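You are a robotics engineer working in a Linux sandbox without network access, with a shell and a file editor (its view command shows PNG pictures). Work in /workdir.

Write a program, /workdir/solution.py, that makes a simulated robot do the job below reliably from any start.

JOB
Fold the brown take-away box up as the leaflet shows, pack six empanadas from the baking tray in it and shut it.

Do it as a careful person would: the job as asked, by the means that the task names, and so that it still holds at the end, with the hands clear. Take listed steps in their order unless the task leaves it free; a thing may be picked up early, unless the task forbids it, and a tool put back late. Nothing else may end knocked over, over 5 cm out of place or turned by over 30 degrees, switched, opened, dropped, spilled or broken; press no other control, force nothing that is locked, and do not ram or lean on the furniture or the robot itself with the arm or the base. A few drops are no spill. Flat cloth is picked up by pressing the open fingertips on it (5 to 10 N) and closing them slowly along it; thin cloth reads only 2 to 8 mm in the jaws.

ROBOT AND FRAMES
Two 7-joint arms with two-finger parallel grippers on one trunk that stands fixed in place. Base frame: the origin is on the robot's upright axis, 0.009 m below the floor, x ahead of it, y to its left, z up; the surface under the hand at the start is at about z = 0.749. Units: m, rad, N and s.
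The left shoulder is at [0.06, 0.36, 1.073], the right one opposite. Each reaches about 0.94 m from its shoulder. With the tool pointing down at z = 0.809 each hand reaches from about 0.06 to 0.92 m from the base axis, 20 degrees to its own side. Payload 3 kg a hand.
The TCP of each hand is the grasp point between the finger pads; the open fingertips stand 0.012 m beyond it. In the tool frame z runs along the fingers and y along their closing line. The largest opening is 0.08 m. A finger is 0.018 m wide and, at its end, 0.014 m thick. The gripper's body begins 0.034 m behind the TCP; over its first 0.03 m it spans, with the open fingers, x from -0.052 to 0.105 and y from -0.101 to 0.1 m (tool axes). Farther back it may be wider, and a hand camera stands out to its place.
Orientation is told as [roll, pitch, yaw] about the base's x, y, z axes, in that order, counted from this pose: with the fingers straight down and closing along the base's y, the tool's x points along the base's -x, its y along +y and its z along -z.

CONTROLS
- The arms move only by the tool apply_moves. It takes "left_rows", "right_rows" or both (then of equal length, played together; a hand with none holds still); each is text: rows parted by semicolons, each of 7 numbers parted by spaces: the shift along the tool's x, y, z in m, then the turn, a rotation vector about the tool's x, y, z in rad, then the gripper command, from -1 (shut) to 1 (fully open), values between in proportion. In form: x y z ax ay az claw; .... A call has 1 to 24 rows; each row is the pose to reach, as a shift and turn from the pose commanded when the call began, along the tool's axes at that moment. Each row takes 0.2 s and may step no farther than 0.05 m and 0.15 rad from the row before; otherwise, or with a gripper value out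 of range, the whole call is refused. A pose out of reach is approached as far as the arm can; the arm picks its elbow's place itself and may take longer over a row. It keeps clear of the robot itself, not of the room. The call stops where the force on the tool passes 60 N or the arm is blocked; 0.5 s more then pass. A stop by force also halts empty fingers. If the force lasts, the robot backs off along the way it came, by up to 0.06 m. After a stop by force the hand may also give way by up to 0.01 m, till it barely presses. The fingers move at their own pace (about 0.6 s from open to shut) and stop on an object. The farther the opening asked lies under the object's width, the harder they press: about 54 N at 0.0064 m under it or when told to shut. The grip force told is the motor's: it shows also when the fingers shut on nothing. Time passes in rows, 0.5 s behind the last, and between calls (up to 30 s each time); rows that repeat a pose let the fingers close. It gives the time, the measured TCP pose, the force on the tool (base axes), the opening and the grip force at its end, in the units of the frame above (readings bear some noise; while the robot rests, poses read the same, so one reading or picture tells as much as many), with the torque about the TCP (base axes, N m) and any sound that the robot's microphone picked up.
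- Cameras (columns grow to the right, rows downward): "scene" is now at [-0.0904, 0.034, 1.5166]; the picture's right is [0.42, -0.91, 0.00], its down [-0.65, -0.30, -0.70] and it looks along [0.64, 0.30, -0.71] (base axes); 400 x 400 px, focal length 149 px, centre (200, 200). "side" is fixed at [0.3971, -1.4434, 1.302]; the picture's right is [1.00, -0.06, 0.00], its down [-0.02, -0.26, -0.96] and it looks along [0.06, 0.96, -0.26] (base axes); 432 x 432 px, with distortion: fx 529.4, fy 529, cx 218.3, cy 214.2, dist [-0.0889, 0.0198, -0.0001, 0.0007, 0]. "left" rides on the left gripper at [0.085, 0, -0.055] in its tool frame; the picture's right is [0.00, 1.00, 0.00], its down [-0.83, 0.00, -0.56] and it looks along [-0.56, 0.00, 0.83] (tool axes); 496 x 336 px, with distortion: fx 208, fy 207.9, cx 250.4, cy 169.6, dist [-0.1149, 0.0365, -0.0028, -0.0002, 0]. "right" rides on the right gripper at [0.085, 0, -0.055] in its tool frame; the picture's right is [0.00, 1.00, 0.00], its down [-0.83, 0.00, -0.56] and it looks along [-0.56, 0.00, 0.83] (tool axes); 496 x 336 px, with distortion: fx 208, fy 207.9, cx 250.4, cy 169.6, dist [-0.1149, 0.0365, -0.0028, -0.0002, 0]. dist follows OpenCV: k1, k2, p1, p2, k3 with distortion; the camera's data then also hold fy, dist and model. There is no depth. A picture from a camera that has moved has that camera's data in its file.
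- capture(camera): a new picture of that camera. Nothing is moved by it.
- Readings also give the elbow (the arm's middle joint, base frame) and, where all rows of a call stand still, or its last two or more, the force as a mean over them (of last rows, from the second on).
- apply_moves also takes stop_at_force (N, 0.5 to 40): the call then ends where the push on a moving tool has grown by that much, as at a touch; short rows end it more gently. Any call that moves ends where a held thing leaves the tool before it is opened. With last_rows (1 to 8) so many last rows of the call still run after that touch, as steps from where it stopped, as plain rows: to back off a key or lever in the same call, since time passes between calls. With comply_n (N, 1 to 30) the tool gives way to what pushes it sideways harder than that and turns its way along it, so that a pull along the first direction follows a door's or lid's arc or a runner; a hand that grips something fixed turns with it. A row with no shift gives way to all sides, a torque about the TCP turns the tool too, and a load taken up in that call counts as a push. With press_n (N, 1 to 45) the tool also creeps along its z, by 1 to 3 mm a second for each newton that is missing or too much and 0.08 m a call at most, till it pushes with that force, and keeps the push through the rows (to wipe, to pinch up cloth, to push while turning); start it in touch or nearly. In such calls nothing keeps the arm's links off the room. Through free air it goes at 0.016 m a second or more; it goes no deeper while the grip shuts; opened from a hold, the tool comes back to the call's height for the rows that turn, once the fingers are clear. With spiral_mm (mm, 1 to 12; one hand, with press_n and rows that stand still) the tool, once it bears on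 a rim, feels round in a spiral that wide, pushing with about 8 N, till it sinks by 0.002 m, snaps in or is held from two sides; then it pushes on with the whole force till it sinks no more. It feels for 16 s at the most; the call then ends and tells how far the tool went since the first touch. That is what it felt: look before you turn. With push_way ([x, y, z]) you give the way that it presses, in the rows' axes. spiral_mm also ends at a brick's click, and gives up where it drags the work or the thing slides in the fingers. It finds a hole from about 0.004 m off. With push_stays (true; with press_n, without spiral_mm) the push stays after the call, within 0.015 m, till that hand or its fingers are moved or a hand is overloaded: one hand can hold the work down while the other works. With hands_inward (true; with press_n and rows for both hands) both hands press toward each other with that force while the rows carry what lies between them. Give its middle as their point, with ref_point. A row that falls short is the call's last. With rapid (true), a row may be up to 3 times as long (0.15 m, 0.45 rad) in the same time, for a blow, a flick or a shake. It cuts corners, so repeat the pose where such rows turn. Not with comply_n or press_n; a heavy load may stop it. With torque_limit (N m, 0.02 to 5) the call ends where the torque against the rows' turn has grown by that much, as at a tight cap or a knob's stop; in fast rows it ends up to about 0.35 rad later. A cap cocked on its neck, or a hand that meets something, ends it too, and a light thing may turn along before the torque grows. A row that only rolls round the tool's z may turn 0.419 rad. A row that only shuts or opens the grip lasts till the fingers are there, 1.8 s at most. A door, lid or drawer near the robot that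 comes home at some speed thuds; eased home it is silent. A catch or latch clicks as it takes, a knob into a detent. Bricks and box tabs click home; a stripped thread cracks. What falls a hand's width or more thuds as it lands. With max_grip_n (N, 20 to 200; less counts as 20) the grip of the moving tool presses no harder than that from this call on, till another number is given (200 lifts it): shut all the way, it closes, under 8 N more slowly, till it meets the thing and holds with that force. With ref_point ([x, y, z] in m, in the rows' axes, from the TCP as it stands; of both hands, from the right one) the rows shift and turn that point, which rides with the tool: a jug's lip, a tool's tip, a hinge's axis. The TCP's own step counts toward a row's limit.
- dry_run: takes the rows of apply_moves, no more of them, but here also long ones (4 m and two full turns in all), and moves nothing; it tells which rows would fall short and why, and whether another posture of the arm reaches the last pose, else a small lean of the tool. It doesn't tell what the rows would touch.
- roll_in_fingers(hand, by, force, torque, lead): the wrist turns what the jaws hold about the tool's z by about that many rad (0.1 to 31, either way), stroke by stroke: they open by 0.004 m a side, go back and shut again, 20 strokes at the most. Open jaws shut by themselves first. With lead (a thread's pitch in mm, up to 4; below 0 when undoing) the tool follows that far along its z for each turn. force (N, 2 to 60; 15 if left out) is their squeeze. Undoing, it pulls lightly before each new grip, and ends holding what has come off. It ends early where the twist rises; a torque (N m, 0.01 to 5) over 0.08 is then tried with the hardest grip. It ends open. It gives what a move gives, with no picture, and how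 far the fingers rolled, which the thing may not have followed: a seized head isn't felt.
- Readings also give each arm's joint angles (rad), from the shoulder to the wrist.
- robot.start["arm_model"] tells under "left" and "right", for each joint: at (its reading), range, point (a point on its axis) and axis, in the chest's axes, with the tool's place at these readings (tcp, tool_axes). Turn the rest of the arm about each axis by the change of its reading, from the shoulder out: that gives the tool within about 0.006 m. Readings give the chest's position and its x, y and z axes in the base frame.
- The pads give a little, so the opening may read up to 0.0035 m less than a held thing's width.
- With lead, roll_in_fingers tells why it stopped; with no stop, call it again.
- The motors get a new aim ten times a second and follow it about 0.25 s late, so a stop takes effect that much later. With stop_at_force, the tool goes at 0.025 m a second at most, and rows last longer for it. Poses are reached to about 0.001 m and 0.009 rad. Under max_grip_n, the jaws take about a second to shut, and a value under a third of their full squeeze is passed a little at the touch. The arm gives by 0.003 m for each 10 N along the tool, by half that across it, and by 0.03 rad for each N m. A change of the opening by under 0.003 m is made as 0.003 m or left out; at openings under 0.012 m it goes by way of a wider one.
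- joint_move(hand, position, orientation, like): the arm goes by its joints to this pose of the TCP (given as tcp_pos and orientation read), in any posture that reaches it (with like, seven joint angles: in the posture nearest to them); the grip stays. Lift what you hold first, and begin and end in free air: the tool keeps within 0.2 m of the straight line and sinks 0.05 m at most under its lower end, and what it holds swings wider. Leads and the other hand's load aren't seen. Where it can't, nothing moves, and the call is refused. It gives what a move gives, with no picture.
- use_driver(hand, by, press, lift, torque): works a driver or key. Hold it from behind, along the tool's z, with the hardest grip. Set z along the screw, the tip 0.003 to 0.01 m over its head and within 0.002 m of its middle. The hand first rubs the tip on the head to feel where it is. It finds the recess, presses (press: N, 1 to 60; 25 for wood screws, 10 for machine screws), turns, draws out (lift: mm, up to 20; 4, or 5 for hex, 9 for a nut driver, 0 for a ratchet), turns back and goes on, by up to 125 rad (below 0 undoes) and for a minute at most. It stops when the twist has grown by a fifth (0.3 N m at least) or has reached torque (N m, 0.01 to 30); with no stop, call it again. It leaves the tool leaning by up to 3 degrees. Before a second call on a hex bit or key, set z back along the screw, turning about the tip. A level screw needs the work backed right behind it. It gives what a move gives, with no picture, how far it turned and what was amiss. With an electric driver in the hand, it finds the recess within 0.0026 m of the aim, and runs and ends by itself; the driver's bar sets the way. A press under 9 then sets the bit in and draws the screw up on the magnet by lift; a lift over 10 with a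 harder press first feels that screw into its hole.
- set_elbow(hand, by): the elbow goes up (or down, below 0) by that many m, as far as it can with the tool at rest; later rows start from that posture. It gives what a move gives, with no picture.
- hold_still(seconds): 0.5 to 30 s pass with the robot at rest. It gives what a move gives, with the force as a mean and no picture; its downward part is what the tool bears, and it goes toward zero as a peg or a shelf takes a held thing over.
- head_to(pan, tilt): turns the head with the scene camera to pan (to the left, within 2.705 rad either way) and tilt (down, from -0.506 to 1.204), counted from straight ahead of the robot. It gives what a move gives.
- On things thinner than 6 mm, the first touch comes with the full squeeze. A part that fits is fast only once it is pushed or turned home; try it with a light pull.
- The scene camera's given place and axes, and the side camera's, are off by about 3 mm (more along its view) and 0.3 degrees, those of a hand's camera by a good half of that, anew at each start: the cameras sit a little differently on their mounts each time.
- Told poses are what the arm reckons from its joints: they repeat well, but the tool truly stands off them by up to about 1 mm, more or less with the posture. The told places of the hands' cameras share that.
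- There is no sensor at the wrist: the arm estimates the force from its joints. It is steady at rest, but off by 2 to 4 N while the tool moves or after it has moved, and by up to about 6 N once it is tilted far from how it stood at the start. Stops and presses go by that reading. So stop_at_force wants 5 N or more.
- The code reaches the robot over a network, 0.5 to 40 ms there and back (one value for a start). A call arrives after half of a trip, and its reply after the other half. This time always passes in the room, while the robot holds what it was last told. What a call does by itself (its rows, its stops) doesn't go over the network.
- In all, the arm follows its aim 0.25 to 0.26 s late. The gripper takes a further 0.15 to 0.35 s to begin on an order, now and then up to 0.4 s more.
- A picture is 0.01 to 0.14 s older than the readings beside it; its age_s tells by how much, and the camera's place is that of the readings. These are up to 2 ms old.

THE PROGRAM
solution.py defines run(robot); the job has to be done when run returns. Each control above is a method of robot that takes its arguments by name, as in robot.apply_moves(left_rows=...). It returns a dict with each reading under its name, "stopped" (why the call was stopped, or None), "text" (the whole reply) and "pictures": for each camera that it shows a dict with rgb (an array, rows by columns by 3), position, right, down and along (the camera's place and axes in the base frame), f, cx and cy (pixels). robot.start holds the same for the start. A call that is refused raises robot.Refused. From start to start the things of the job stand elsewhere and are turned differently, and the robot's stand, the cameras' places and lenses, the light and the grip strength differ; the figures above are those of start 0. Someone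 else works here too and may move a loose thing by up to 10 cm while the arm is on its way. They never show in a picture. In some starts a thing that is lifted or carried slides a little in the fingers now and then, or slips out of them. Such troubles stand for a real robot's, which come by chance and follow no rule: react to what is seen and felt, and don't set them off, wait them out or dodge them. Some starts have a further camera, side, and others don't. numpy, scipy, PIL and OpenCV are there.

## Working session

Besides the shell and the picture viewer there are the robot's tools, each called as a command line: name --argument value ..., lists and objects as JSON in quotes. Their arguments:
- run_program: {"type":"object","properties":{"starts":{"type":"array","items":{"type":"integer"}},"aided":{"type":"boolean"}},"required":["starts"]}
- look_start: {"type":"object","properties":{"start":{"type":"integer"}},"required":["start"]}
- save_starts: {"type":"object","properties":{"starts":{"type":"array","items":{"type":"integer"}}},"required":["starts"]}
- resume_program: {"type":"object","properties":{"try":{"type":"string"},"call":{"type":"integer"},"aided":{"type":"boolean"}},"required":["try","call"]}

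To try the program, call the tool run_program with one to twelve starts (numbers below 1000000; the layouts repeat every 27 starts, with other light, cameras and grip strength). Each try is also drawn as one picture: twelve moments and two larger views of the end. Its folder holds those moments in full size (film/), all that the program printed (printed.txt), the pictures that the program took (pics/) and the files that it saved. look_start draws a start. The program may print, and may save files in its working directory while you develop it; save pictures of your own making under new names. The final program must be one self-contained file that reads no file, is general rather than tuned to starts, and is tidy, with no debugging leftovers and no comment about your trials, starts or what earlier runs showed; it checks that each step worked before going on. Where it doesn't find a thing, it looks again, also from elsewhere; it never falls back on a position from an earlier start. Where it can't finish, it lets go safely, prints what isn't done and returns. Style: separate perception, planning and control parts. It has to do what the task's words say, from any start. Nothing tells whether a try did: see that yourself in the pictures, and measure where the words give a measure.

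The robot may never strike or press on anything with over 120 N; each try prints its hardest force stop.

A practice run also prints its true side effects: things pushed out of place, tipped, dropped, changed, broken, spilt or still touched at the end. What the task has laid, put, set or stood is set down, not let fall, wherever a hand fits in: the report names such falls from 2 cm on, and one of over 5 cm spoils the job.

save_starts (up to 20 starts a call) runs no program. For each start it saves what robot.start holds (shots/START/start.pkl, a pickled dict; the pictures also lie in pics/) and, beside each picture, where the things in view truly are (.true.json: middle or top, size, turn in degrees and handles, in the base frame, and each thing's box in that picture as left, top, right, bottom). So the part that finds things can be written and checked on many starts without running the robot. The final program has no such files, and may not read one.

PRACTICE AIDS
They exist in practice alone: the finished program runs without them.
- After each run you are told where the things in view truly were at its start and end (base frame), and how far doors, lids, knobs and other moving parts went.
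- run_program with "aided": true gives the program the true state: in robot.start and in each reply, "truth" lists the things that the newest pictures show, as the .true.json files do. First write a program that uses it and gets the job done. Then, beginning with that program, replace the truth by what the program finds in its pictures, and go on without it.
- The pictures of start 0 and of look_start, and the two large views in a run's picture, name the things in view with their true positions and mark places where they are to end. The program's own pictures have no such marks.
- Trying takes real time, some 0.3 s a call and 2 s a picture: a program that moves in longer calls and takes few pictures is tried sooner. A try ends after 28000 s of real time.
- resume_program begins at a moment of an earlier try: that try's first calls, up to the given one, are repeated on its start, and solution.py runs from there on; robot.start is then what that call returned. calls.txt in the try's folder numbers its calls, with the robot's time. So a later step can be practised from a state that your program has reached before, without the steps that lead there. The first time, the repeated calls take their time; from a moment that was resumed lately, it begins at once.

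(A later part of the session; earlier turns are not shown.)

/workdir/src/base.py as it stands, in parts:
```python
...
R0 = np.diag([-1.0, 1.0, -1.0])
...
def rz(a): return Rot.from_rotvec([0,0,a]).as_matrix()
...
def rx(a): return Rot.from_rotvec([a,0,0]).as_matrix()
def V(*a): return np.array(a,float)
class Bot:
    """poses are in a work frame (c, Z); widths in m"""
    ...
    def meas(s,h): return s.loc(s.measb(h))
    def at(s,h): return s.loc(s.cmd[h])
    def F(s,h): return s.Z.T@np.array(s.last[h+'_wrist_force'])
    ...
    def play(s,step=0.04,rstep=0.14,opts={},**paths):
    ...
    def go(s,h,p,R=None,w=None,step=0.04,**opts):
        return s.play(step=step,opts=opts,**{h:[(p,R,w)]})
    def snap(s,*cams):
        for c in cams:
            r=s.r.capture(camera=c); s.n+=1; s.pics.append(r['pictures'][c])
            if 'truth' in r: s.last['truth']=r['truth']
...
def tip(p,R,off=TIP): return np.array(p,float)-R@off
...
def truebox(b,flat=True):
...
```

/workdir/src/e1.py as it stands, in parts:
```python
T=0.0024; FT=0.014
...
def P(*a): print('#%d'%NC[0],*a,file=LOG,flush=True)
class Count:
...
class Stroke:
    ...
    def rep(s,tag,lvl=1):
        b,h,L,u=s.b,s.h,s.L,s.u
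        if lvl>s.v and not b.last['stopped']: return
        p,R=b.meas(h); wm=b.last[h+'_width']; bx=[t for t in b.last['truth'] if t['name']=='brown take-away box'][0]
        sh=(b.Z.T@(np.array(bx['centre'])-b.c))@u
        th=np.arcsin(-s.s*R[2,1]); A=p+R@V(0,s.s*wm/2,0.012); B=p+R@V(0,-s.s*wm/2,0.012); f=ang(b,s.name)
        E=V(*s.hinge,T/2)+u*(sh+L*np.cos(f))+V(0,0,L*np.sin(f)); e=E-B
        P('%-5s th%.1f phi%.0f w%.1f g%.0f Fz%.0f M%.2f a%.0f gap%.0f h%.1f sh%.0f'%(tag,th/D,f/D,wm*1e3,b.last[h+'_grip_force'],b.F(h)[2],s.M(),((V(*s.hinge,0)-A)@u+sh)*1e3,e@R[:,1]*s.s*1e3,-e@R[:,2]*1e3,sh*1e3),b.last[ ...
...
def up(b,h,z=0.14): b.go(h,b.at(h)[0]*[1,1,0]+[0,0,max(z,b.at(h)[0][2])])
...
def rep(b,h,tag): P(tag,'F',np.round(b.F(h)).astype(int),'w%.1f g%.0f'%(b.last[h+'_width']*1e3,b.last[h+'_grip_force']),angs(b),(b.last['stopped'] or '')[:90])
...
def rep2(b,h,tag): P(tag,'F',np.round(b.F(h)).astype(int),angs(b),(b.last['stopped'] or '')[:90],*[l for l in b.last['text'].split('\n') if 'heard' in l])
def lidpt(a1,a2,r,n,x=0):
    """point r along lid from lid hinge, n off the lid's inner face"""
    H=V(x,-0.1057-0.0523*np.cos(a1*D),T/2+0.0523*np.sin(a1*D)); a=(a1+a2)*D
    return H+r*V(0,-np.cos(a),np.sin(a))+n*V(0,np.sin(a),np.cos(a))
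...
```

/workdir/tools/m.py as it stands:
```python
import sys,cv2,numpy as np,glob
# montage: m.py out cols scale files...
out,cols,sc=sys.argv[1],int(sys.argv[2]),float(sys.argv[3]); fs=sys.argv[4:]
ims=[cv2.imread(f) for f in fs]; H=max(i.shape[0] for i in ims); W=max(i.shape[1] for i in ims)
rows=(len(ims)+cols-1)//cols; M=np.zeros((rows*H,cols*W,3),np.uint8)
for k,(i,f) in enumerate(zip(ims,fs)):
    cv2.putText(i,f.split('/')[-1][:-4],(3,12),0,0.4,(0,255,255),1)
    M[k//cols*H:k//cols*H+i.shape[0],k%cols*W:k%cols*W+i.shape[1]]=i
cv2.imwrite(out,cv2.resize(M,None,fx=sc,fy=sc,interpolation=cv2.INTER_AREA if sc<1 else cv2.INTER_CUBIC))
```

run_program --starts '[13]'

```text
start 13: the program ran to its end; ended at 125 s after 135 calls; force stops 0; side effects: none; picture: runs/038_start13/film.png
truly, at the start (base frame, m): brown take-away box middle [0.554, -0.045, 0.75], turned -169.0 degrees; empanada middle [0.682, 0.27, 0.764], turned 123.0 degrees; brown take-away box inside top [0.554, -0.047, 0.751], turned -169.0 degrees; empanada middle [0.628, 0.495, 0.764], turned 129.0 degrees; empanada middle [0.558, 0.446, 0.764], turned 122.0 degrees; empanada middle [0.752, 0.319, 0.764], turned 128.0 degrees; empanada middle [0.62, 0.358, 0.764], turned 127.0 degrees; empanada middle [0.69, 0.407, 0.764], turned 120.0 degrees; brown take-away box front wall middle [0.529, 0.084, 0.75], turned to -0.0 degrees (shut 90.0, open 0.0); brown take-away box right side middle [0.424, -0.07, 0.75], turned to 0.0 degrees (shut 90.0, open 0.0); brown take-away box right front ear middle [0.399, 0.06, 0.75], turned to -0.0 degrees (shut 90.0, open 0.0); brown take-away box wall top middle [0.524, 0.113, 0.75], turned to -0.0 degrees (shut 90.0, open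 0.0); brown take-away box inner wall middle [0.518, 0.141, 0.75], turned to -0.0 degrees (shut 90.0, open 0.0); brown take-away box left side middle [0.684, -0.021, 0.75], turned to 0.0 degrees (shut 90.0, open 0.0); brown take-away box back wall middle [0.578, -0.175, 0.75], turned to -0.0 degrees (shut 90.0, open 0.0); brown take-away box left front ear middle [0.659, 0.109, 0.75], turned to -0.0 degrees (shut 90.0, open 0.0)
truly, at the end (base frame, m): brown take-away box middle [0.554, -0.045, 0.75], turned -169.0 degrees; empanada middle [0.682, 0.27, 0.764], turned 123.0 degrees; brown take-away box inside top [0.554, -0.047, 0.751], turned -169.0 degrees; empanada middle [0.628, 0.495, 0.764], turned 129.0 degrees; empanada middle [0.557, 0.446, 0.764], turned 122.0 degrees; empanada middle [0.752, 0.319, 0.764], turned 128.0 degrees; empanada middle [0.62, 0.358, 0.764], turned 127.0 degrees; empanada middle [0.69, 0.407, 0.764], turned 121.0 degrees; baking tray middle [0.654, 0.382, 0.753], turned -145.0 degrees; brown take-away box front wall middle [0.529, 0.084, 0.75], turned to -0.0 degrees (shut 90.0, open 0.0); brown take-away box right side middle [0.424, -0.07, 0.75], turned to 0.0 degrees (shut 90.0, open 0.0); brown take-away box right front ear middle [0.399, 0.06, 0.75], turned to -0.0 degrees (shut 90.0, open 0.0); brown take-away box wall top middle [0.524, 0.113, 0.75], turned to -0.0 degrees (shut 90.0, open 0.0); brown take-away box inner wall middle [0.518, 0.141, 0.75], turned to -0.0 degrees (shut 90.0, open 0.0); brown take-away box left side middle [0.684, -0.021, 0.75], turned to 0.0 degrees (shut 90.0, open 0.0); brown take-away box back wall middle [0.578, -0.175, 0.75], turned to -0.0 degrees (shut 90.0, open 0.0)
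truly, parts that move: brown take-away box front wall turns from 90 (shut) to 0 (open) degrees: -0 at the start, -0 to -0 on the way, -0 at the end; brown take-away box right side turns from 90 (shut) to 0 (open) degrees: 0 at the start, 0 to 0 on the way, 0 at the end; brown take-away box right front ear turns from 90 (shut) to 0 (open) degrees: -0 at the start, -0 to -0 on the way, -0 at the end; brown take-away box wall top turns from 90 (shut) to 0 (open) degrees: -0 at the start, -0 to -0 on the way, -0 at the end; brown take-away box inner wall turns from 90 (shut) to 0 (open) degrees: -0 at the start, -0 to -0 on the way, -0 at the end; brown take-away box left side turns from 90 (shut) to 0 (open) degrees: 0 at the start, 0 to 0 on the way, 0 at the end; brown take-away box back wall turns from 90 (shut) to 0 (open) degrees: -0 at the start, -0 to -0 on the way, -0 at the end; brown take-away box left front ear turns from 90 (shut) to 0 (open) degrees: -0 at the start, -0 to -0 on the way, -0 at the end
```

```bash
cd /workdir; R=$(ls -d runs/*|tail -1); cat $R/log.txt
```

```text
#7 0 42 48.0/0.0 41.9/0.1 dt1.0 41.9/0.0 41.9/0.1 41.9/0.0 41.9/0.1
#13 0 41.2 47.0/0.0 41.3/0.7 dt0.9 41.3/1.0 41.3/1.1 41.3/0.8 41.3/0.7
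#19 0 40.8 47.2/0.0 39.4/5.3 dt1.0 39.5/5.3 39.5/5.8 39.5/5.0 39.5/5.8
#25 0 40.4 46.6/0.2 39.4/6.0 dt1.4 39.4/6.3 39.4/6.1 39.4/5.6 39.4/6.3
#31 0 40 46.2/0.1 39.2/6.9! dt1.2 39.2/6.1 39.2/6.3 39.2/6.7 39.2/6.9
#37 0 39.6 45.1/0.0 39.8/4.3 dt1.0 39.8/4.4 39.8/4.4 39.8/4.0 39.8/3.7
#43 0 39.2 45.0/0.0 39.7/4.3 dt1.0 39.7/4.7 39.7/4.9 39.7/3.5 39.7/4.6
#52 1 41 46.7/0.1 40.6/0.1 dt0.9 40.6/0.0 40.6/0.0 40.6/0.1 40.6/0.1
#58 1 40.2 46.7/0.0 39.7/0.2 dt1.3 39.7/0.0 39.7/0.1 39.7/0.0 39.7/0.1
#64 1 39.8 45.8/0.0 40.2/1.5 dt1.1 40.2/2.1 40.2/2.7 40.2/2.1 40.2/2.0
#70 1 39.4 45.1/0.0 39.8/3.9 dt1.1 39.8/4.4 39.8/3.6 39.8/3.1 39.8/3.8
#76 1 39 44.8/0.0 39.7/4.5 dt1.1 39.7/4.8 39.7/4.7 39.7/4.8 39.7/4.7
#82 1 38.6 44.6/0.0 38.6/7.8 dt0.9 38.6/8.2! 38.6/8.8 38.6/8.5 38.6/8.1
#88 1 38.2 44.6/0.0 38.6/8.0 dt1.1 38.6/7.3 38.6/7.4 38.6/7.7 38.6/7.9
#97 2 40.4 46.6/0.0 39.2/6.4 dt0.9 39.2/6.3 39.2/6.2 39.2/6.5 39.2/6.7
#103 2 40.4 46.2/0.0 40.6/1.9 dt0.9 40.6/2.0 40.6/1.8 40.6/2.3 40.6/2.0
#109 2 40.4 46.6/0.0 39.4/6.2 dt1.1 39.4/6.4 39.4/5.9 39.4/6.0 39.4/6.5
#115 2 40 46.2/0.0 39.2/6.7 dt1.1 39.2/6.1 39.2/6.7 39.2/6.4 39.2/6.3
#121 2 40 46.2/0.1 39.2/6.5! dt1.0 39.2/6.4 39.2/6.6 39.2/6.3 39.2/6.5
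#127 2 40 46.2/0.1 39.0/7.3 dt1.3 39.0/7.6 39.0/7.3 39.0/6.9 39.0/6.9
#133 2 39 45.0/0.1 39.0/7.5! dt1.2 39.0/7.3 39.0/6.8 39.0/7.7 39.0/7.2
```

```bash
cd /workdir
cat >> src/e1.py <<'EOF'
def pack(b,h='left'):
    truebox(b); b.snap('scene'); E=[t for t in b.last['truth'] if t['name']=='empanada']; W=0.041
    E.sort(key=lambda t:t['centre'][1]); P(len(E))
    for t,(x,y) in zip(E,[(0.051,0.072),(0.051,-0.075),(-0.051,0.072),(-0.051,-0.075),(0.051,0),(-0.051,0)]):
        p=b.Z.T@(np.array(t['centre'])-b.c)*[1,1,0]; R=b.Z.T@rz((t['yaw']-180)*D)@R0
        b.play(left=[(p+[0,0,0.1],R,0.055),(p+[0,0,0.0045+0.012+0.006],R,0.055)],opts=dict(max_grip_n=200))
        w=W-0.0004
        for i in range(4):
            b.play(left=[(None,None,w)]*4)
            if b.last[h+'_grip_force']>2.5: break
            b.play(left=[(None,None,w+0.005)]); w-=0.0008
        g=b.last[h+'_grip_force']; y0=np.clip(y,-0.035,0.035)
        for q in ((p+[0,0,0.09],R),(V(x,y0,0.09),R0),(V(x,y0,0.0235),R0)):
            while b.play(left=[q],step=0.015)['stopped']: pass
        rep2(b,h,'placed g%.1f'%g)
        b.play(left=[(None,None,W+0.005)]*3); s=np.sign(y)
        b.play(left=[(V(x,y0,0.048),)],step=0.015)
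        if s:
            y1=y0-s*(W/2+0.02)
            b.play(left=[(V(x,y1,0.048),None,0)]*6+[(V(x,y1,0.0235),),(V(x,y-s*(W/2+0.014),0.0235),),(V(x,y-s*(W/2+0.018),0.0235),)],step=0.008)
        b.play(left=[(b.at(h)[0]*[1,1,0]+[0,0,0.1],)]); b.snap(h)
    for t in b.last['truth']:
        if t['name']=='empanada': P(np.round(b.Z.T@(np.array(t['centre'])-b.c)*1e3),t['yaw'],t['tilt'])
EOF
cat src/base.py src/e1.py > solution.py; cat >> solution.py <<'EOF'
def run(robot):
    b=Bot(Count(robot,483)); h='left'
    b.c=V(0.554,-0.0455,0.7487); b.Z=rz(10.7*D); truebox(b)
    b.go('right',V(0,-0.45,0.2)); pack(b)
EOF
```

```text
(no output)
```

resume_program --try "033_start13" --call 483 --aided true

```text
start 13: the program ran to its end; ended at 855 s after 79 calls; force stops 0; side effects: none; picture: runs/039_start13/film.png
truly, at the start (base frame, m): brown take-away box middle [0.554, -0.045, 0.75], turned -169.0 degrees; empanada middle [0.682, 0.27, 0.764], turned 123.0 degrees; brown take-away box inside top [0.554, -0.047, 0.751], turned -169.0 degrees; empanada middle [0.628, 0.495, 0.764], turned 129.0 degrees; empanada middle [0.558, 0.446, 0.764], turned 122.0 degrees; empanada middle [0.752, 0.319, 0.764], turned 128.0 degrees; empanada middle [0.62, 0.358, 0.764], turned 127.0 degrees; empanada middle [0.69, 0.407, 0.764], turned 120.0 degrees; brown take-away box front wall middle [0.529, 0.084, 0.75], turned to -0.0 degrees (shut 90.0, open 0.0); brown take-away box right side middle [0.424, -0.07, 0.75], turned to 0.0 degrees (shut 90.0, open 0.0); brown take-away box right front ear middle [0.399, 0.06, 0.75], turned to -0.0 degrees (shut 90.0, open 0.0); brown take-away box wall top middle [0.524, 0.113, 0.75], turned to -0.0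 degrees (shut 90.0, open 0.0); brown take-away box inner wall middle [0.518, 0.141, 0.75], turned to -0.0 degrees (shut 90.0, open 0.0); brown take-away box left side middle [0.684, -0.021, 0.75], turned to 0.0 degrees (shut 90.0, open 0.0); brown take-away box back wall middle [0.578, -0.175, 0.75], turned to -0.0 degrees (shut 90.0, open 0.0); brown take-away box left front ear middle [0.659, 0.109, 0.75], turned to -0.0 degrees (shut 90.0, open 0.0)
truly, at the end (base frame, m): brown take-away box middle [0.54, 0.001, 0.75], turned -176.0 degrees; empanada middle [0.586, 0.069, 0.762], turned -173.0 degrees; brown take-away box inside top [0.54, -0.001, 0.751], turned -176.0 degrees; empanada middle [0.594, -0.042, 0.762], turned -175.0 degrees; empanada middle [0.484, 0.056, 0.762], turned -174.0 degrees; empanada middle [0.498, -0.056, 0.762], turned -170.0 degrees; empanada middle [0.591, 0.025, 0.762], turned -174.0 degrees; empanada middle [0.628, 0.495, 0.764], turned 129.0 degrees; brown take-away box right side middle [0.433, -0.007, 0.776], turned to 89.3 degrees (shut 90.0, open 0.0); brown take-away box wall top middle [0.532, 0.103, 0.802], turned to 90.8 degrees (shut 90.0, open 0.0); brown take-away box right front ear middle [0.455, 0.098, 0.776], turned to 89.6 degrees (shut 90.0, open 0.0); brown take-away box inner wall middle [0.532, 0.1, 0.776], turned to 88.4 degrees (shut 90.0, open 0.0); brown take-away box front wall middle [0.532, 0.106, 0.776], turned to 89.5 degrees (shut 90.0, open 0.0); brown take-away box right back ear middle [0.469, -0.109, 0.776], turned to 86.7 degrees (shut 90.0, open 0.0); brown take-away box left side middle [0.646, 0.008, 0.776], turned to 89.3 degrees (shut 90.0, open 0.0); brown take-away box back wall middle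 [0.549, -0.131, 0.75], turned to 0.0 degrees (shut 90.0, open 0.0)
truly, parts that move: brown take-away box front wall turns from 90 (shut) to 0 (open) degrees: -0 at the start, -0 to 90.5 on the way, 89.5 at the end; brown take-away box right side turns from 90 (shut) to 0 (open) degrees: 0 at the start, 0 to 89.3 on the way, 89.3 at the end; brown take-away box right front ear turns from 90 (shut) to 0 (open) degrees: -0 at the start, -0 to 90.7 on the way, 89.6 at the end; brown take-away box wall top turns from 90 (shut) to 0 (open) degrees: -0 at the start, -0 to 91.3 on the way, 90.8 at the end; brown take-away box inner wall turns from 90 (shut) to 0 (open) degrees: -0 at the start, -0 to 91.7 on the way, 88.4 at the end; brown take-away box left side turns from 90 (shut) to 0 (open) degrees: 0 at the start, 0 to 89.3 on the way, 89.3 at the end; brown take-away box back wall turns from 90 (shut) to 0 (open) degrees: -0 at the start, -0 to -0 on the way, 0 at the end; brown take-away box left front ear turns from 90 (shut) to 0 (open) degrees: -0 at the start, -0 to -0 on the way, -0 at the end
```

```bash
cd /workdir; R=$(ls -d runs/*|tail -1); cat $R/log.txt; python3 tools/m.py v/a.png 3 0.9 $R/pics/*left.png
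```

```text
#485 6
#490 placed g5.9 F [ 2 -1  0] LS=89 IW=92 FW=90 WT=88 LBE=89 RFE=90 RS=89 box[0 0 1] y-174 t0 
#503 placed g3.0 F [ 3 -1  0] LBE=89 LS=89 RBE=87 IW=92 FW=90 WT=88 RS=89 box[0 8 1] y-174 t0 
#517 placed g3.5 F [-3  2 26] RFE=91 IW=88 FW=90 WT=91 RS=89 RBE=87 LS=89 LF=88 box[  1 -22   1] y-177 t0 
#528 placed g6.5 F [ 1  0 -1] RBE=87 RS=89 LBE=89 RFE=90 IW=88 FW=90 WT=91 box[-1 10  1] y-179 t0 
#541 placed g3.3 F [-4  1 16] LS=89 IW=88 FW=90 WT=91 LBE=89 RFE=90 RS=89 box[ -1 -19   1] y-176 t0 
#558 placed g0.1 F [-3  2 24] RS=89 RFE=90 IW=88 WT=91 FW=90 RBE=87 LS=89 box[ -1 -18   1] y-176 t0 
#562 [52. 46. 13.] -173.0 0
#562 [ 49. -65.  13.] -175.0 0
#562 [-51.  44.  13.] -174.0 0
#562 [-48. -69.  13.] -170.0 0
#562 [52.  2. 13.] -174.0 0
#562 [136. 466.  15.] 129.0 0
```

View /workdir/v/a.png

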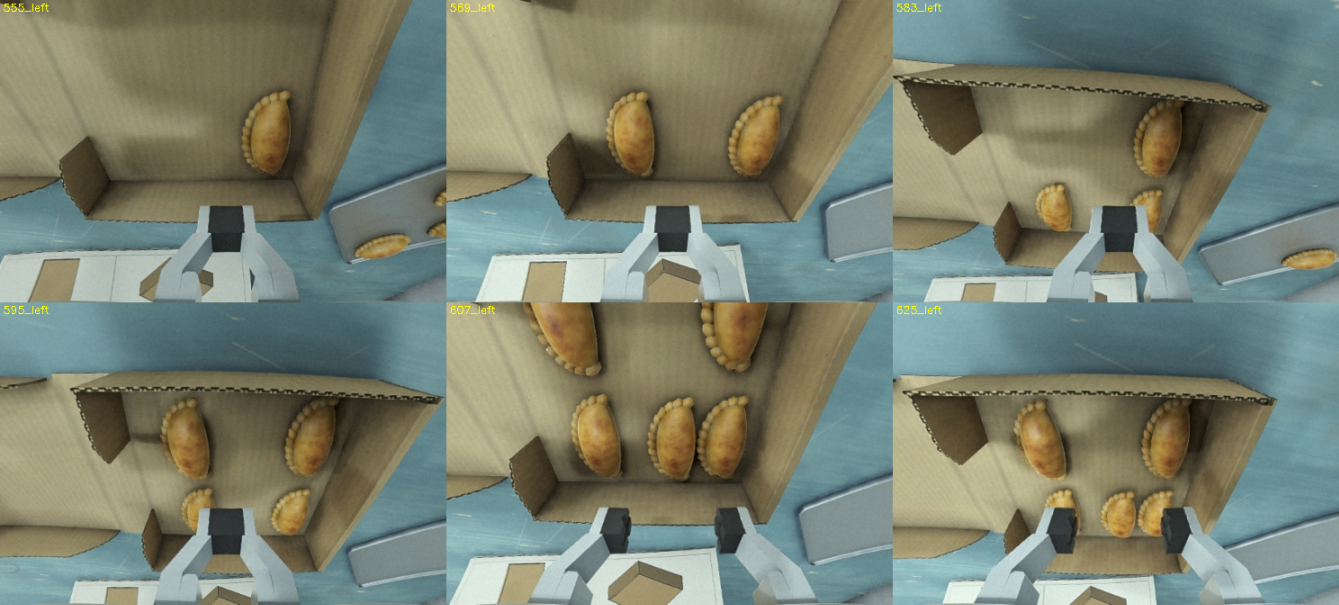

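```bash
cd /workdir; sed -n '541,560p' runs/039_start13/calls.txt | cut -c1-200
cat >> src/e1.py <<'EOF'
def GL(a1,a2,gap=0):
    a=a1+a2; d=np.interp(a,(10,40,120),(0.014,0.022,0.03))
    lam=np.interp(a,(8,22,70,110,180),(33,50,45,45,5)); R=rx(lam*D)@rz(90*D)@R0
    if lam+a<90: return (lidpt(a1,a2,0.204+gap,-T/2)-R@V(-0.009,0,0.012-d),R,0.06)
    return (lidpt(a1,a2,0.204-d,-T/2-gap)-R@V(-0.009 if lam+a<180 else 0.009,0,0.012),R,0.06)
EOF
cat src/base.py src/e1.py > solution.py; cat >> solution.py <<'EOF'
def run(robot):
    b=Bot(Count(robot,562)); h='right'
    b.c=V(0.554,-0.0455,0.7487); b.Z=rz(10.7*D); b.snap('scene'); truebox(b)
    R=rx(-18*D)@rz(-90*D)@R0
    b.play(left=[(tip((-0.106,0.10,0.13),R),R,0.04),(tip((-0.106,0.075,0.028),R),R,0.04)]); b.play(left=[(None,None,0)],opts=dict(max_grip_n=20)); rep(b,'left','held')
    def G(a,w,n=0.032):
        return (lidpt(a,0,0.155,n,-0.1025),rx(-(a-18)*D)@rz(90*D)@R0,w)
    up(b,h); b.play(right=[G(0,0.04,0.13),G(0,0.04)]); b.play(right=[G(0,0)],opts=dict(max_grip_n=20)); rep(b,h,'held'); b.snap('scene')
    b.play(right=[G(a,0) for a in range(5,66,5)],step=0.01); rep2(b,h,'lift')
    b.last=b.r.hold_still(seconds=6)
    b.play(right=[G(a,0) for a in (55,45,35,25,15)],step=0.015); rep2(b,h,'back')
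    b.play(right=[G(15,0.04)]); p,R,_=G(15,0); b.play(right=[(p-R[:,2]*0.06,)]); rep2(b,h,'free')
    G=GL; p,R,w=G(8,0,0.015)
    b.play(right=[(V(0,-0.42,0.16),rz(90*D)@R0),(p+[0,-0.02,0.06],R,w),(p,R,w)]); rep2(b,h,'under'); b.snap('scene')
    b.play(right=[G(a,0) for a in range(8,91,5)],step=0.01); rep2(b,h,'push')
    b.play(right=[G(90,a) for a in range(5,31,5)],step=0.01); rep2(b,h,'push')
    b.snap('scene')
    b.play(left=[(None,None,0.04)]); rep2(b,h,'left open'); b.play(left=[(V(-0.106,0.12,0.10),),(V(-0.106,0.27,0.14),)]); rep2(b,h,'left free'); b.snap('left')
    for a in (45,55,65,70,75,80,85,90,92):
        b.play(right=[G(90,a-2),G(90,a)],step=0.006); rep2(b,h,'push %d'%a)
        if a in (55,70,80): b.snap('left')
        if abs(b.F(h)[2])>20: break
    b.snap('scene','left')
    b.last=b.r.hold_still(seconds=5)
    b.go(h,b.at(h)[0]+[0,0,0.03],step=0.005); rep2(b,h,'off')
    b.go(h,b.at(h)[0]+[0,-0.03,0.08],step=0.01); rep2(b,h,'off'); b.snap('left')
EOF
```

```text
541 822.6 s apply_moves
542 824.9 s apply_moves
543 825.8 s apply_moves
544 826.7 s apply_moves
545 826.7 s capture
546 830.0 s apply_moves
547 831.7 s apply_moves
548 832.6 s apply_moves
549 834.2 s apply_moves
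550 835.3 s apply_moves
551 836.8 s apply_moves
552 837.7 s apply_moves
553 839.4 s apply_moves
554 840.5 s apply_moves
555 842.1 s apply_moves
556 847.4 s apply_moves
557 849.9 s apply_moves
558 851.4 s apply_moves
559 853.5 s apply_moves
560 854.4 s apply_moves
```

resume_program --try "039_start13" --call 562 --aided true

```text
start 13: the program ran to its end; ended at 927 s after 39 calls; force stops 1, the hardest at 72 N; side effects: order box lid is still touched; empanada was let fall 4 cm into its place; picture: runs/040_start13/film.png
truly, at the start (base frame, m): brown take-away box middle [0.554, -0.045, 0.75], turned -169.0 degrees; empanada middle [0.682, 0.27, 0.764], turned 123.0 degrees; brown take-away box inside top [0.554, -0.047, 0.751], turned -169.0 degrees; empanada middle [0.628, 0.495, 0.764], turned 129.0 degrees; empanada middle [0.558, 0.446, 0.764], turned 122.0 degrees; empanada middle [0.752, 0.319, 0.764], turned 128.0 degrees; empanada middle [0.62, 0.358, 0.764], turned 127.0 degrees; empanada middle [0.69, 0.407, 0.764], turned 120.0 degrees; brown take-away box front wall middle [0.529, 0.084, 0.75], turned to -0.0 degrees (shut 90.0, open 0.0); brown take-away box right side middle [0.424, -0.07, 0.75], turned to 0.0 degrees (shut 90.0, open 0.0); brown take-away box right front ear middle [0.399, 0.06, 0.75], turned to -0.0 degrees (shut 90.0, open 0.0); brown take-away box wall top middle [0.524, 0.113, 0.75], turned to -0.0 degrees (shut 90.0, open 0.0); brown take-away box inner wall middle [0.518, 0.141, 0.75], turned to -0.0 degrees (shut 90.0, open 0.0); brown take-away box left side middle [0.684, -0.021, 0.75], turned to 0.0 degrees (shut 90.0, open 0.0); brown take-away box back wall middle [0.578, -0.175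, 0.75], turned to -0.0 degrees (shut 90.0, open 0.0); brown take-away box left front ear middle [0.659, 0.109, 0.75], turned to -0.0 degrees (shut 90.0, open 0.0)
truly, at the end (base frame, m): brown take-away box middle [0.541, 0.019, 0.75], turned -175.0 degrees; empanada middle [0.587, 0.085, 0.762], turned -172.0 degrees; brown take-away box inside top [0.542, 0.017, 0.751], turned -175.0 degrees; empanada middle [0.604, -0.01, 0.762], turned -179.0 degrees; empanada middle [0.48, 0.083, 0.762], turned -176.0 degrees; empanada middle [0.628, 0.495, 0.764], turned 129.0 degrees; empanada middle [0.69, 0.407, 0.764], turned 120.0 degrees; empanada middle [0.558, 0.446, 0.764], turned 122.0 degrees; brown take-away box lid flap middle [0.537, 0.07, 0.932], turned to 71.5 degrees (shut 90.0, open 0.0); brown take-away box lid middle [0.545, -0.022, 0.872], turned to 55.0 degrees (shut 90.0, open 0.0); brown take-away box left lid wing middle [0.644, 0.004, 0.86], turned to 92.9 degrees (shut 90.0, open 0.0); brown take-away box right lid wing middle [0.441, -0.013, 0.86], turned to 90.0 degrees (shut 90.0, open 0.0); brown take-away box wall top middle [0.533, 0.122, 0.802], turned to 88.8 degrees (shut 90.0, open 0.0); brown take-away box inner wall middle [0.533, 0.118, 0.777], turned to 90.4 degrees (shut 90.0, open 0.0); brown take-away box front wall middle [0.533, 0.124, 0.776], turned to 89.5 degrees (shut 90.0, open 0.0); brown take-away box right side middle [0.436, 0.01, 0.776], turned to 90.2 degrees (shut 90.0, open 0.0)
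truly, parts that move: brown take-away box front wall turns from 90 (shut) to 0 (open) degrees: -0 at the start, -0 to 89.5 on the way, 89.5 at the end; brown take-away box right side turns from 90 (shut) to 0 (open) degrees: 0 at the start, 0 to 90.3 on the way, 90.2 at the end; brown take-away box right front ear turns from 90 (shut) to 0 (open) degrees: -0 at the start, -0 to 89.6 on the way, 89.6 at the end; brown take-away box wall top turns from 90 (shut) to 0 (open) degrees: -0 at the start, -0 to 88.9 on the way, 88.8 at the end; brown take-away box inner wall turns from 90 (shut) to 0 (open) degrees: -0 at the start, -0 to 91.7 on the way, 90.4 at the end; brown take-away box left side turns from 90 (shut) to 0 (open) degrees: 0 at the start, 0 to 89.2 on the way, 89.2 at the end; brown take-away box back wall turns from 90 (shut) to 0 (open) degrees: -0 at the start, -0 to 90.5 on the way, 90.5 at the end; brown take-away box left front ear turns from 90 (shut) to 0 (open) degrees: -0 at the start, -0 to -0 on the way, -0 at the end
```

```bash
cd /workdir; R=$(ls -d runs/*|tail -1); cat $R/log.txt; python3 tools/m.py v/a.png 3 0.9 $(ls $R/pics/*.png | tail -9)
```

```text
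#565 held F [ 1 -2  0] w2.2 g56 RFE=90 RS=89 IW=90 WT=89 FW=90 LF=88 RBE=87 LS=89 box[1 0 1] y-175 t0 
#568 held F [ 0  0 -1] w2.2 g56 RFE=90 RLW=90 RS=90 IW=90 WT=89 FW=90 LF=88 box[ 0 -1  1] y-175 t0 
#571 lift F [ 3 -1 -1] RFE=90 RLW=90 RS=90 IW=90 WT=89 FW=90 LF=88 L=7 box[-1 -1  2] y-175 t1 
#573 back F [0 1 3] RFE=90 RLW=90 RS=90 IW=90 WT=89 FW=90 LF=88 L=4 box[ 0 -1  1] y-175 t0 
#575 free F [1 0 0] RFE=90 RS=90 RLW=90 IW=90 WT=89 FW=90 LF=88 L=-2 box[0 0 1] y-175 t0 
#576 under F [-1 -1  0] RFE=90 LF=88 RS=90 IW=90 WT=89 FW=90 L=-2 RLW=90 box[ 0 -1  1] y-175 t0 
#580 push F [ 0 -3 -1] RFE=90 LF=88 RS=90 L=9 IW=90 WT=89 FW=90 RLW=90 box[0 0 1] y-175 t0 
#581 push F [ 1 -2  0] RFE=90 LF=88 L=29 RS=90 IW=90 WT=89 FW=90 RLW=90 box[0 0 1] y-174 t0 
#583 left open F [ 0 -2  1] RFE=90 LF=88 L=29 RS=90 IW=90 WT=89 FW=90 RLW=90 box[0 1 1] y-174 t0 
#584 left free F [ 0 -2  0] LF=88 L=27 RLW=90 LLW=93 BW=90 RFE=90 RBE=90 LBE=90 box[0 6 1] y-175 t0 
#586 push 45 F [ 0 -2  0] LF=88 L=41 LLW=93 RLW=90 WT=89 BW=90 RS=90 LS=89 box[-1 12  1] y-175 t0 
#587 push 55 F [ 0 -1  0] L=51 LF=88 RLW=90 LLW=93 WT=89 IW=90 FW=90 RS=90 box[-1 14  1] y-175 t0 
#589 push 65 F [ 0 -1  0] L=62 LF=88 WT=89 LLW=93 RLW=90 IW=90 FW=90 LS=89 box[-1 16  1] y-175 t0 
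#590 push 70 F [ 0 -2  1] L=67 LF=88 WT=89 LLW=93 RLW=90 IW=90 FW=90 RFE=90 box[-1 17  1] y-175 t0 
#592 push 75 F [ 0 -1  2] L=73 LF=88 WT=89 IW=90 FW=90 LLW=93 RLW=90 RFE=90 box[-1 17  1] y-175 t0 
#593 push 80 F [ 1 -3  2] L=77 LF=88 WT=89 IW=90 FW=90 LLW=93 RLW=90 RFE=90 box[-2 35  1] y-175 t0 
#595 push 85 F [-6 -8 30] L=78 LF=86 WT=89 IW=90 FW=89 LLW=93 RLW=90 RFE=90 box[ 1 39  1] y-175 t0 
#599 off F [ 1  0 -2] L=75 LF=71 WT=89 IW=90 FW=90 RLW=90 LLW=93 RFE=90 box[-2 36  1] y-175 t0 
#600 off F [ 1  1 -2] LF=72 L=55 LLW=93 RLW=90 WT=89 RFE=90 IW=90 FW=90 box[-2 36  1] y-175 t0 
```

View /workdir/v/a.png

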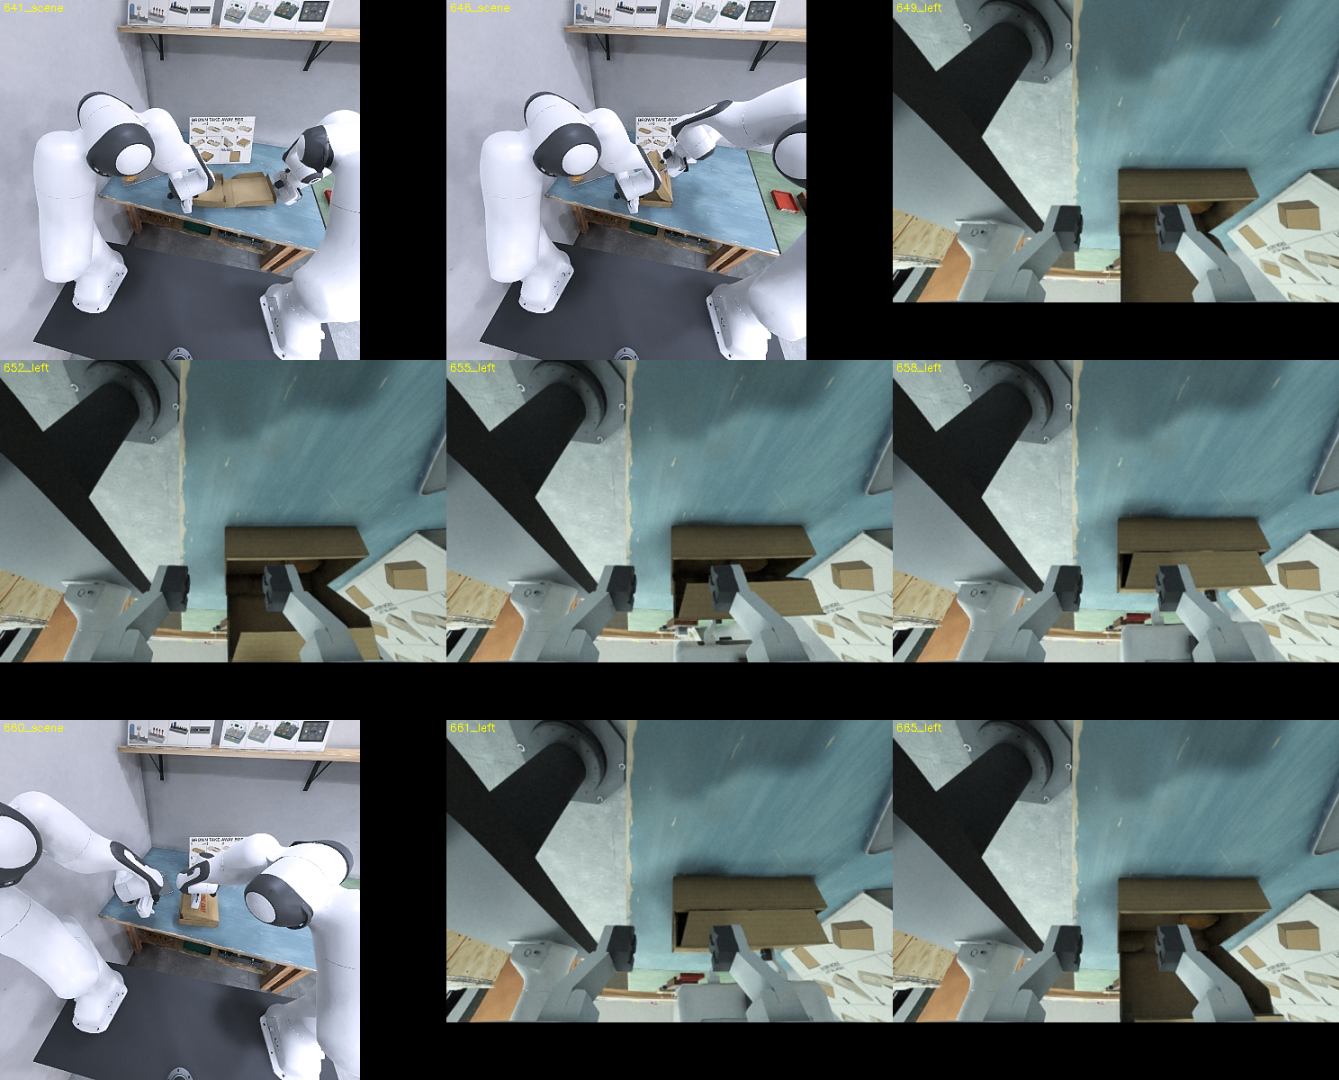

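```bash
cd /workdir
cat src/base.py src/e1.py > solution.py; cat >> solution.py <<'EOF'
def run(robot):
    b=Bot(Count(robot,592)); h='right'
    b.c=V(0.554,-0.0455,0.7487); b.Z=rz(10.7*D); truebox(b,False)
    def rp(tag):
        t=[t for t in b.last['truth'] if t['name'][20:]=='lid'][0]
        rep2(b,h,tag+' tip%s lidpiv%s'%(np.round(b.meas(h)[0]*1e3),np.round(b.Z.T@(np.array(t['pivot'])-b.c)*1e3)))
    rp('start')
    for d in ((-5,0),(-5,0),(-5,0),(0,-10),(0,-10),(0,-10),(4,-10),(4,-10),(4,-10),(0,-4),(0,-4),(0,-4),(0,-4)):
        b.go(h,b.at(h)[0]+V(0,*d)/1e3,step=0.003); rp(str(d))
        if abs(b.F(h)[2])>25: break
    b.snap('left')
    b.last=b.r.hold_still(seconds=5)
    b.go(h,b.at(h)[0]+[0,0,0.03],step=0.005); rp('off')
    b.go(h,b.at(h)[0]+[0,-0.01,0.04],step=0.01); rp('off'); b.snap('left')
EOF
```

```text
(no output)
```

resume_program --try "040_start13" --call 592 --aided true

```text
start 13: the program ran to its end; ended at 930 s after 11 calls; force stops 0; side effects: order box lid is still touched; empanada was let fall 4 cm into its place; picture: runs/041_start13/film.png
truly, at the start (base frame, m): brown take-away box middle [0.554, -0.045, 0.75], turned -169.0 degrees; empanada middle [0.682, 0.27, 0.764], turned 123.0 degrees; brown take-away box inside top [0.554, -0.047, 0.751], turned -169.0 degrees; empanada middle [0.628, 0.495, 0.764], turned 129.0 degrees; empanada middle [0.558, 0.446, 0.764], turned 122.0 degrees; empanada middle [0.752, 0.319, 0.764], turned 128.0 degrees; empanada middle [0.62, 0.358, 0.764], turned 127.0 degrees; empanada middle [0.69, 0.407, 0.764], turned 120.0 degrees; brown take-away box front wall middle [0.529, 0.084, 0.75], turned to -0.0 degrees (shut 90.0, open 0.0); brown take-away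 box right side middle [0.424, -0.07, 0.75], turned to 0.0 degrees (shut 90.0, open 0.0); brown take-away box right front ear middle [0.399, 0.06, 0.75], turned to -0.0 degrees (shut 90.0, open 0.0); brown take-away box wall top middle [0.524, 0.113, 0.75], turned to -0.0 degrees (shut 90.0, open 0.0); brown take-away box inner wall middle [0.518, 0.141, 0.75], turned to -0.0 degrees (shut 90.0, open 0.0); brown take-away box left side middle [0.684, -0.021, 0.75], turned to 0.0 degrees (shut 90.0, open 0.0); brown take-away box back wall middle [0.578, -0.175, 0.75], turned to -0.0 degrees (shut 90.0, open 0.0); brown take-away box left front ear middle [0.659, 0.109, 0.75], turned to -0.0 degrees (shut 90.0, open 0.0)
truly, at the end (base frame, m): brown take-away box middle [0.544, -0.002, 0.75], turned -175.0 degrees; empanada middle [0.589, 0.064, 0.762], turned -172.0 degrees; brown take-away box inside top [0.544, -0.004, 0.751], turned -175.0 degrees; empanada middle [0.606, -0.031, 0.762], turned -179.0 degrees; empanada middle [0.483, 0.062, 0.762], turned -176.0 degrees; empanada middle [0.628, 0.495, 0.764], turned 129.0 degrees; empanada middle [0.69, 0.407, 0.764], turned 120.0 degrees; empanada middle [0.558, 0.446, 0.764], turned 122.0 degrees; brown take-away box lid middle [0.546, -0.028, 0.857], turned to 63.2 degrees (shut 90.0, open 0.0); brown take-away box lid flap middle [0.538, 0.074, 0.898], turned to 71.4 degrees (shut 90.0, open 0.0); brown take-away box right lid wing middle [0.443, -0.022, 0.841], turned to 90.0 degrees (shut 90.0, open 0.0); brown take-away box left lid wing middle [0.646, -0.005, 0.841], turned to 92.9 degrees (shut 90.0, open 0.0); brown take-away box wall top middle [0.535, 0.101, 0.802], turned to 88.8 degrees (shut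 90.0, open 0.0); brown take-away box inner wall middle [0.536, 0.097, 0.777], turned to 90.4 degrees (shut 90.0, open 0.0); brown take-away box front wall middle [0.535, 0.103, 0.776], turned to 89.5 degrees (shut 90.0, open 0.0); brown take-away box right side middle [0.438, -0.011, 0.776], turned to 90.2 degrees (shut 90.0, open 0.0)
truly, parts that move: brown take-away box front wall turns from 90 (shut) to 0 (open) degrees: -0 at the start, -0 to 89.5 on the way, 89.5 at the end; brown take-away box right side turns from 90 (shut) to 0 (open) degrees: 0 at the start, 0 to 90.3 on the way, 90.2 at the end; brown take-away box right front ear turns from 90 (shut) to 0 (open) degrees: -0 at the start, -0 to 89.6 on the way, 89.6 at the end; brown take-away box wall top turns from 90 (shut) to 0 (open) degrees: -0 at the start, -0 to 88.9 on the way, 88.8 at the end; brown take-away box inner wall turns from 90 (shut) to 0 (open) degrees: -0 at the start, -0 to 90.4 on the way, 90.4 at the end; brown take-away box left side turns from 90 (shut) to 0 (open) degrees: 0 at the start, 0 to 89.2 on the way, 89.2 at the end; brown take-away box back wall turns from 90 (shut) to 0 (open) degrees: -0 at the start, -0 to 90.5 on the way, 90.5 at the end; brown take-away box left front ear turns from 90 (shut) to 0 (open) degrees: -0 at the start, -0 to -0 on the way, -0 at the end
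```

```bash
cd /workdir; R=$(ls -d runs/*|tail -1); cat $R/log.txt
```

```text
#592 start tip[ -0.  33. 109.] lidpiv[   1. -105.   53.] F [ 0 -1  2] L=73 LF=88 WT=89 IW=90 FW=90 LLW=93 RLW=90 RFE=90 box[0 0 1] y-175 t0 
#593 (-5, 0) tip[ -0.  28. 110.] lidpiv[   1. -105.   53.] F [1 0 1] L=72 LF=88 WT=89 IW=90 LLW=93 FW=90 RLW=90 RFE=90 box[0 0 1] y-175 t0 
#594 (-5, 0) tip[ -0.  23. 109.] lidpiv[   1. -105.   53.] F [1 0 1] L=72 LF=88 WT=89 LLW=93 IW=90 RLW=90 FW=90 RS=90 box[0 0 1] y-175 t0 
#595 (-5, 0) tip[ -0.  17. 110.] lidpiv[   1. -105.   53.] F [ 1 -1  1] L=72 LF=88 WT=89 RLW=90 LLW=93 IW=90 FW=90 RS=90 box[0 0 1] y-175 t0 
#596 (0, -10) tip[-1. 18. 99.] lidpiv[   1. -105.   53.] F [ 1 -2  2] L=75 LF=88 WT=89 IW=90 RLW=90 LLW=93 FW=90 RS=90 box[0 0 1] y-175 t0 
#597 (0, -10) tip[-0. 18. 95.] lidpiv[   1. -105.   53.] F [-3 -3 14] L=77 LF=88 WT=89 IW=90 RLW=90 LLW=93 FW=90 RS=90 box[1 0 1] y-175 t0 
#598 (0, -10) tip[ 1. 17. 95.] lidpiv[   2. -106.   53.] F [-8 -5 32] L=78 LF=86 WT=89 IW=90 RLW=90 LLW=93 FW=89 RS=90 box[2 0 1] y-175 t0 
#601 off tip[ -0.  17. 109.] lidpiv[   0. -109.   53.] F [ 0  0 -2] L=74 LF=71 WT=89 RLW=90 LLW=93 IW=90 FW=90 RS=90 box[ 1 -2  1] y-175 t0 
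#602 off tip[ -1.   7. 150.] lidpiv[   0. -113.   53.] F [ 1  0 -3] L=63 LF=71 RLW=90 LLW=93 WT=89 IW=90 FW=90 RS=90 box[ 1 -2  1] y-175 t0 
```

```bash
cd /workdir; cat src/base.py src/e1.py > solution.py; cat >> solution.py <<'EOF'
def run(robot):
    b=Bot(Count(robot,592)); h='right'
    b.c=V(0.554,-0.0455,0.7487); b.Z=rz(10.7*D); truebox(b,False)
    def rp(tag):
        t=[t for t in b.last['truth'] if t['name'][20:]=='lid'][0]
        rep2(b,h,tag+' tip%s lidpiv%s FL%s'%(np.round(b.meas(h)[0]*1e3),np.round(b.Z.T@(np.array(t['pivot'])-b.c)*1e3),np.round(b.F('left'))))
    b.go(h,b.at(h)[0]+V(0,-15,-6)/1e3,step=0.003); rp('start')
    R=rx(-45*D)@rz(-90*D)@R0
    def Q(y,z): return (V(0,y/1e3,z/1e3)-R@V(-0.009,0,0.012),R,0.05)
    b.play(left=[Q(160,100),Q(115,84)])
    for y in (103,99,95,91):
        b.play(left=[Q(y,84)],step=0.003); rp('left %d'%y)
    for d in ((0,-8),(0,-6),(0,-6),(0,-8),(0,-8),(0,-6),(0,-4),(0,-4),(0,-4),(0,-4)):
        b.go(h,b.at(h)[0]+V(0,*d)/1e3,step=0.003); rp(str(d))
        if abs(b.F(h)[2])>20: break
    b.play(left=[Q(160,110)]); b.snap('left')
    b.last=b.r.hold_still(seconds=5)
    b.go(h,b.at(h)[0]+[0,0,0.03],step=0.005); rp('off')
    b.go(h,b.at(h)[0]+[0,-0.01,0.04],step=0.01); rp('off'); b.snap('left')
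EOF
```

```text
(no output)
```

resume_program --try "040_start13" --call 592 --aided true

```text
start 13: the program ran to its end; ended at 939 s after 18 calls; force stops 0; side effects: empanada was let fall 4 cm into its place; picture: runs/042_start13/film.png
truly, at the start (base frame, m): brown take-away box middle [0.554, -0.045, 0.75], turned -169.0 degrees; empanada middle [0.682, 0.27, 0.764], turned 123.0 degrees; brown take-away box inside top [0.554, -0.047, 0.751], turned -169.0 degrees; empanada middle [0.628, 0.495, 0.764], turned 129.0 degrees; empanada middle [0.558, 0.446, 0.764], turned 122.0 degrees; empanada middle [0.752, 0.319, 0.764], turned 128.0 degrees; empanada middle [0.62, 0.358, 0.764], turned 127.0 degrees; empanada middle [0.69, 0.407, 0.764], turned 120.0 degrees; brown take-away box front wall middle [0.529, 0.084, 0.75], turned to -0.0 degrees (shut 90.0, open 0.0); brown take-away box right side middle [0.424, -0.07, 0.75], turned to 0.0 degrees (shut 90.0, open 0.0); brown take-away box right front ear middle [0.399, 0.06, 0.75], turned to -0.0 degrees (shut 90.0, open 0.0); brown take-away box wall top middle [0.524, 0.113, 0.75], turned to -0.0 degrees (shut 90.0, open 0.0); brown take-away box inner wall middle [0.518, 0.141, 0.75], turned to -0.0 degrees (shut 90.0, open 0.0); brown take-away box left side middle [0.684, -0.021, 0.75], turned to 0.0 degrees (shut 90.0, open 0.0); brown take-away box back wall middle [0.578, -0.175, 0.75], turned to -0.0 degrees (shut 90.0, open 0.0); brown take-away box left front ear middle [0.659, 0.109, 0.75], turned to -0.0 degrees (shut 90.0, open 0.0)
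truly, at the end (base frame, m): empanada middle [0.628, 0.495, 0.764], turned 129.0 degrees; empanada middle [0.558, 0.446, 0.764], turned 122.0 degrees; brown take-away box lid middle [0.545, -0.011, 0.809], turned to 88.7 degrees (shut 90.0, open 0.0); brown take-away box wall top middle [0.535, 0.098, 0.802], turned to 88.8 degrees (shut 90.0, open 0.0); brown take-away box lid flap middle [0.536, 0.091, 0.794], turned to 90.1 degrees (shut 90.0, open 0.0); brown take-away box front wall middle [0.535, 0.101, 0.776], turned to 89.5 degrees (shut 90.0, open 0.0); brown take-away box inner wall middle [0.535, 0.095, 0.777], turned to 90.4 degrees (shut 90.0, open 0.0); brown take-away box right lid wing middle [0.442, -0.015, 0.788], turned to 90.0 degrees (shut 90.0, open 0.0); brown take-away box left lid wing middle [0.647, 0.003, 0.788], turned to 88.8 degrees (shut 90.0, open 0.0); brown take-away box right side middle [0.438, -0.014, 0.776], turned to 90.2 degrees (shut 90.0, open 0.0); brown take-away box left side middle [0.65, 0.005, 0.776], turned to 89.4 degrees (shut 90.0, open 0.0); brown take-away box back wall middle [0.553, -0.111, 0.776], turned to 87.4 degrees (shut 90.0, open 0.0); baking tray middle [0.654, 0.382, 0.753], turned -145.0 degrees; box leaflet middle [0.905, -0.078, 0.881], turned -78.0 degrees
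truly, parts that move: brown take-away box front wall turns from 90 (shut) to 0 (open) degrees: -0 at the start, -0 to 89.5 on the way, 89.5 at the end; brown take-away box right side turns from 90 (shut) to 0 (open) degrees: 0 at the start, 0 to 90.2 on the way, 90.2 at the end; brown take-away box right front ear turns from 90 (shut) to 0 (open) degrees: -0 at the start, -0 to -0 on the way, -0 at the end; brown take-away box wall top turns from 90 (shut) to 0 (open) degrees: -0 at the start, -0 to 88.8 on the way, 88.8 at the end; brown take-away box inner wall turns from 90 (shut) to 0 (open) degrees: -0 at the start, -0 to 90.4 on the way, 90.4 at the end; brown take-away box left side turns from 90 (shut) to 0 (open) degrees: 0 at the start, 0 to 89.4 on the way, 89.4 at the end; brown take-away box back wall turns from 90 (shut) to 0 (open) degrees: -0 at the start, -0 to 90.5 on the way, 87.4 at the end; brown take-away box left front ear turns from 90 (shut) to 0 (open) degrees: -0 at the start, -0 to -0 on the way, -0 at the end
```

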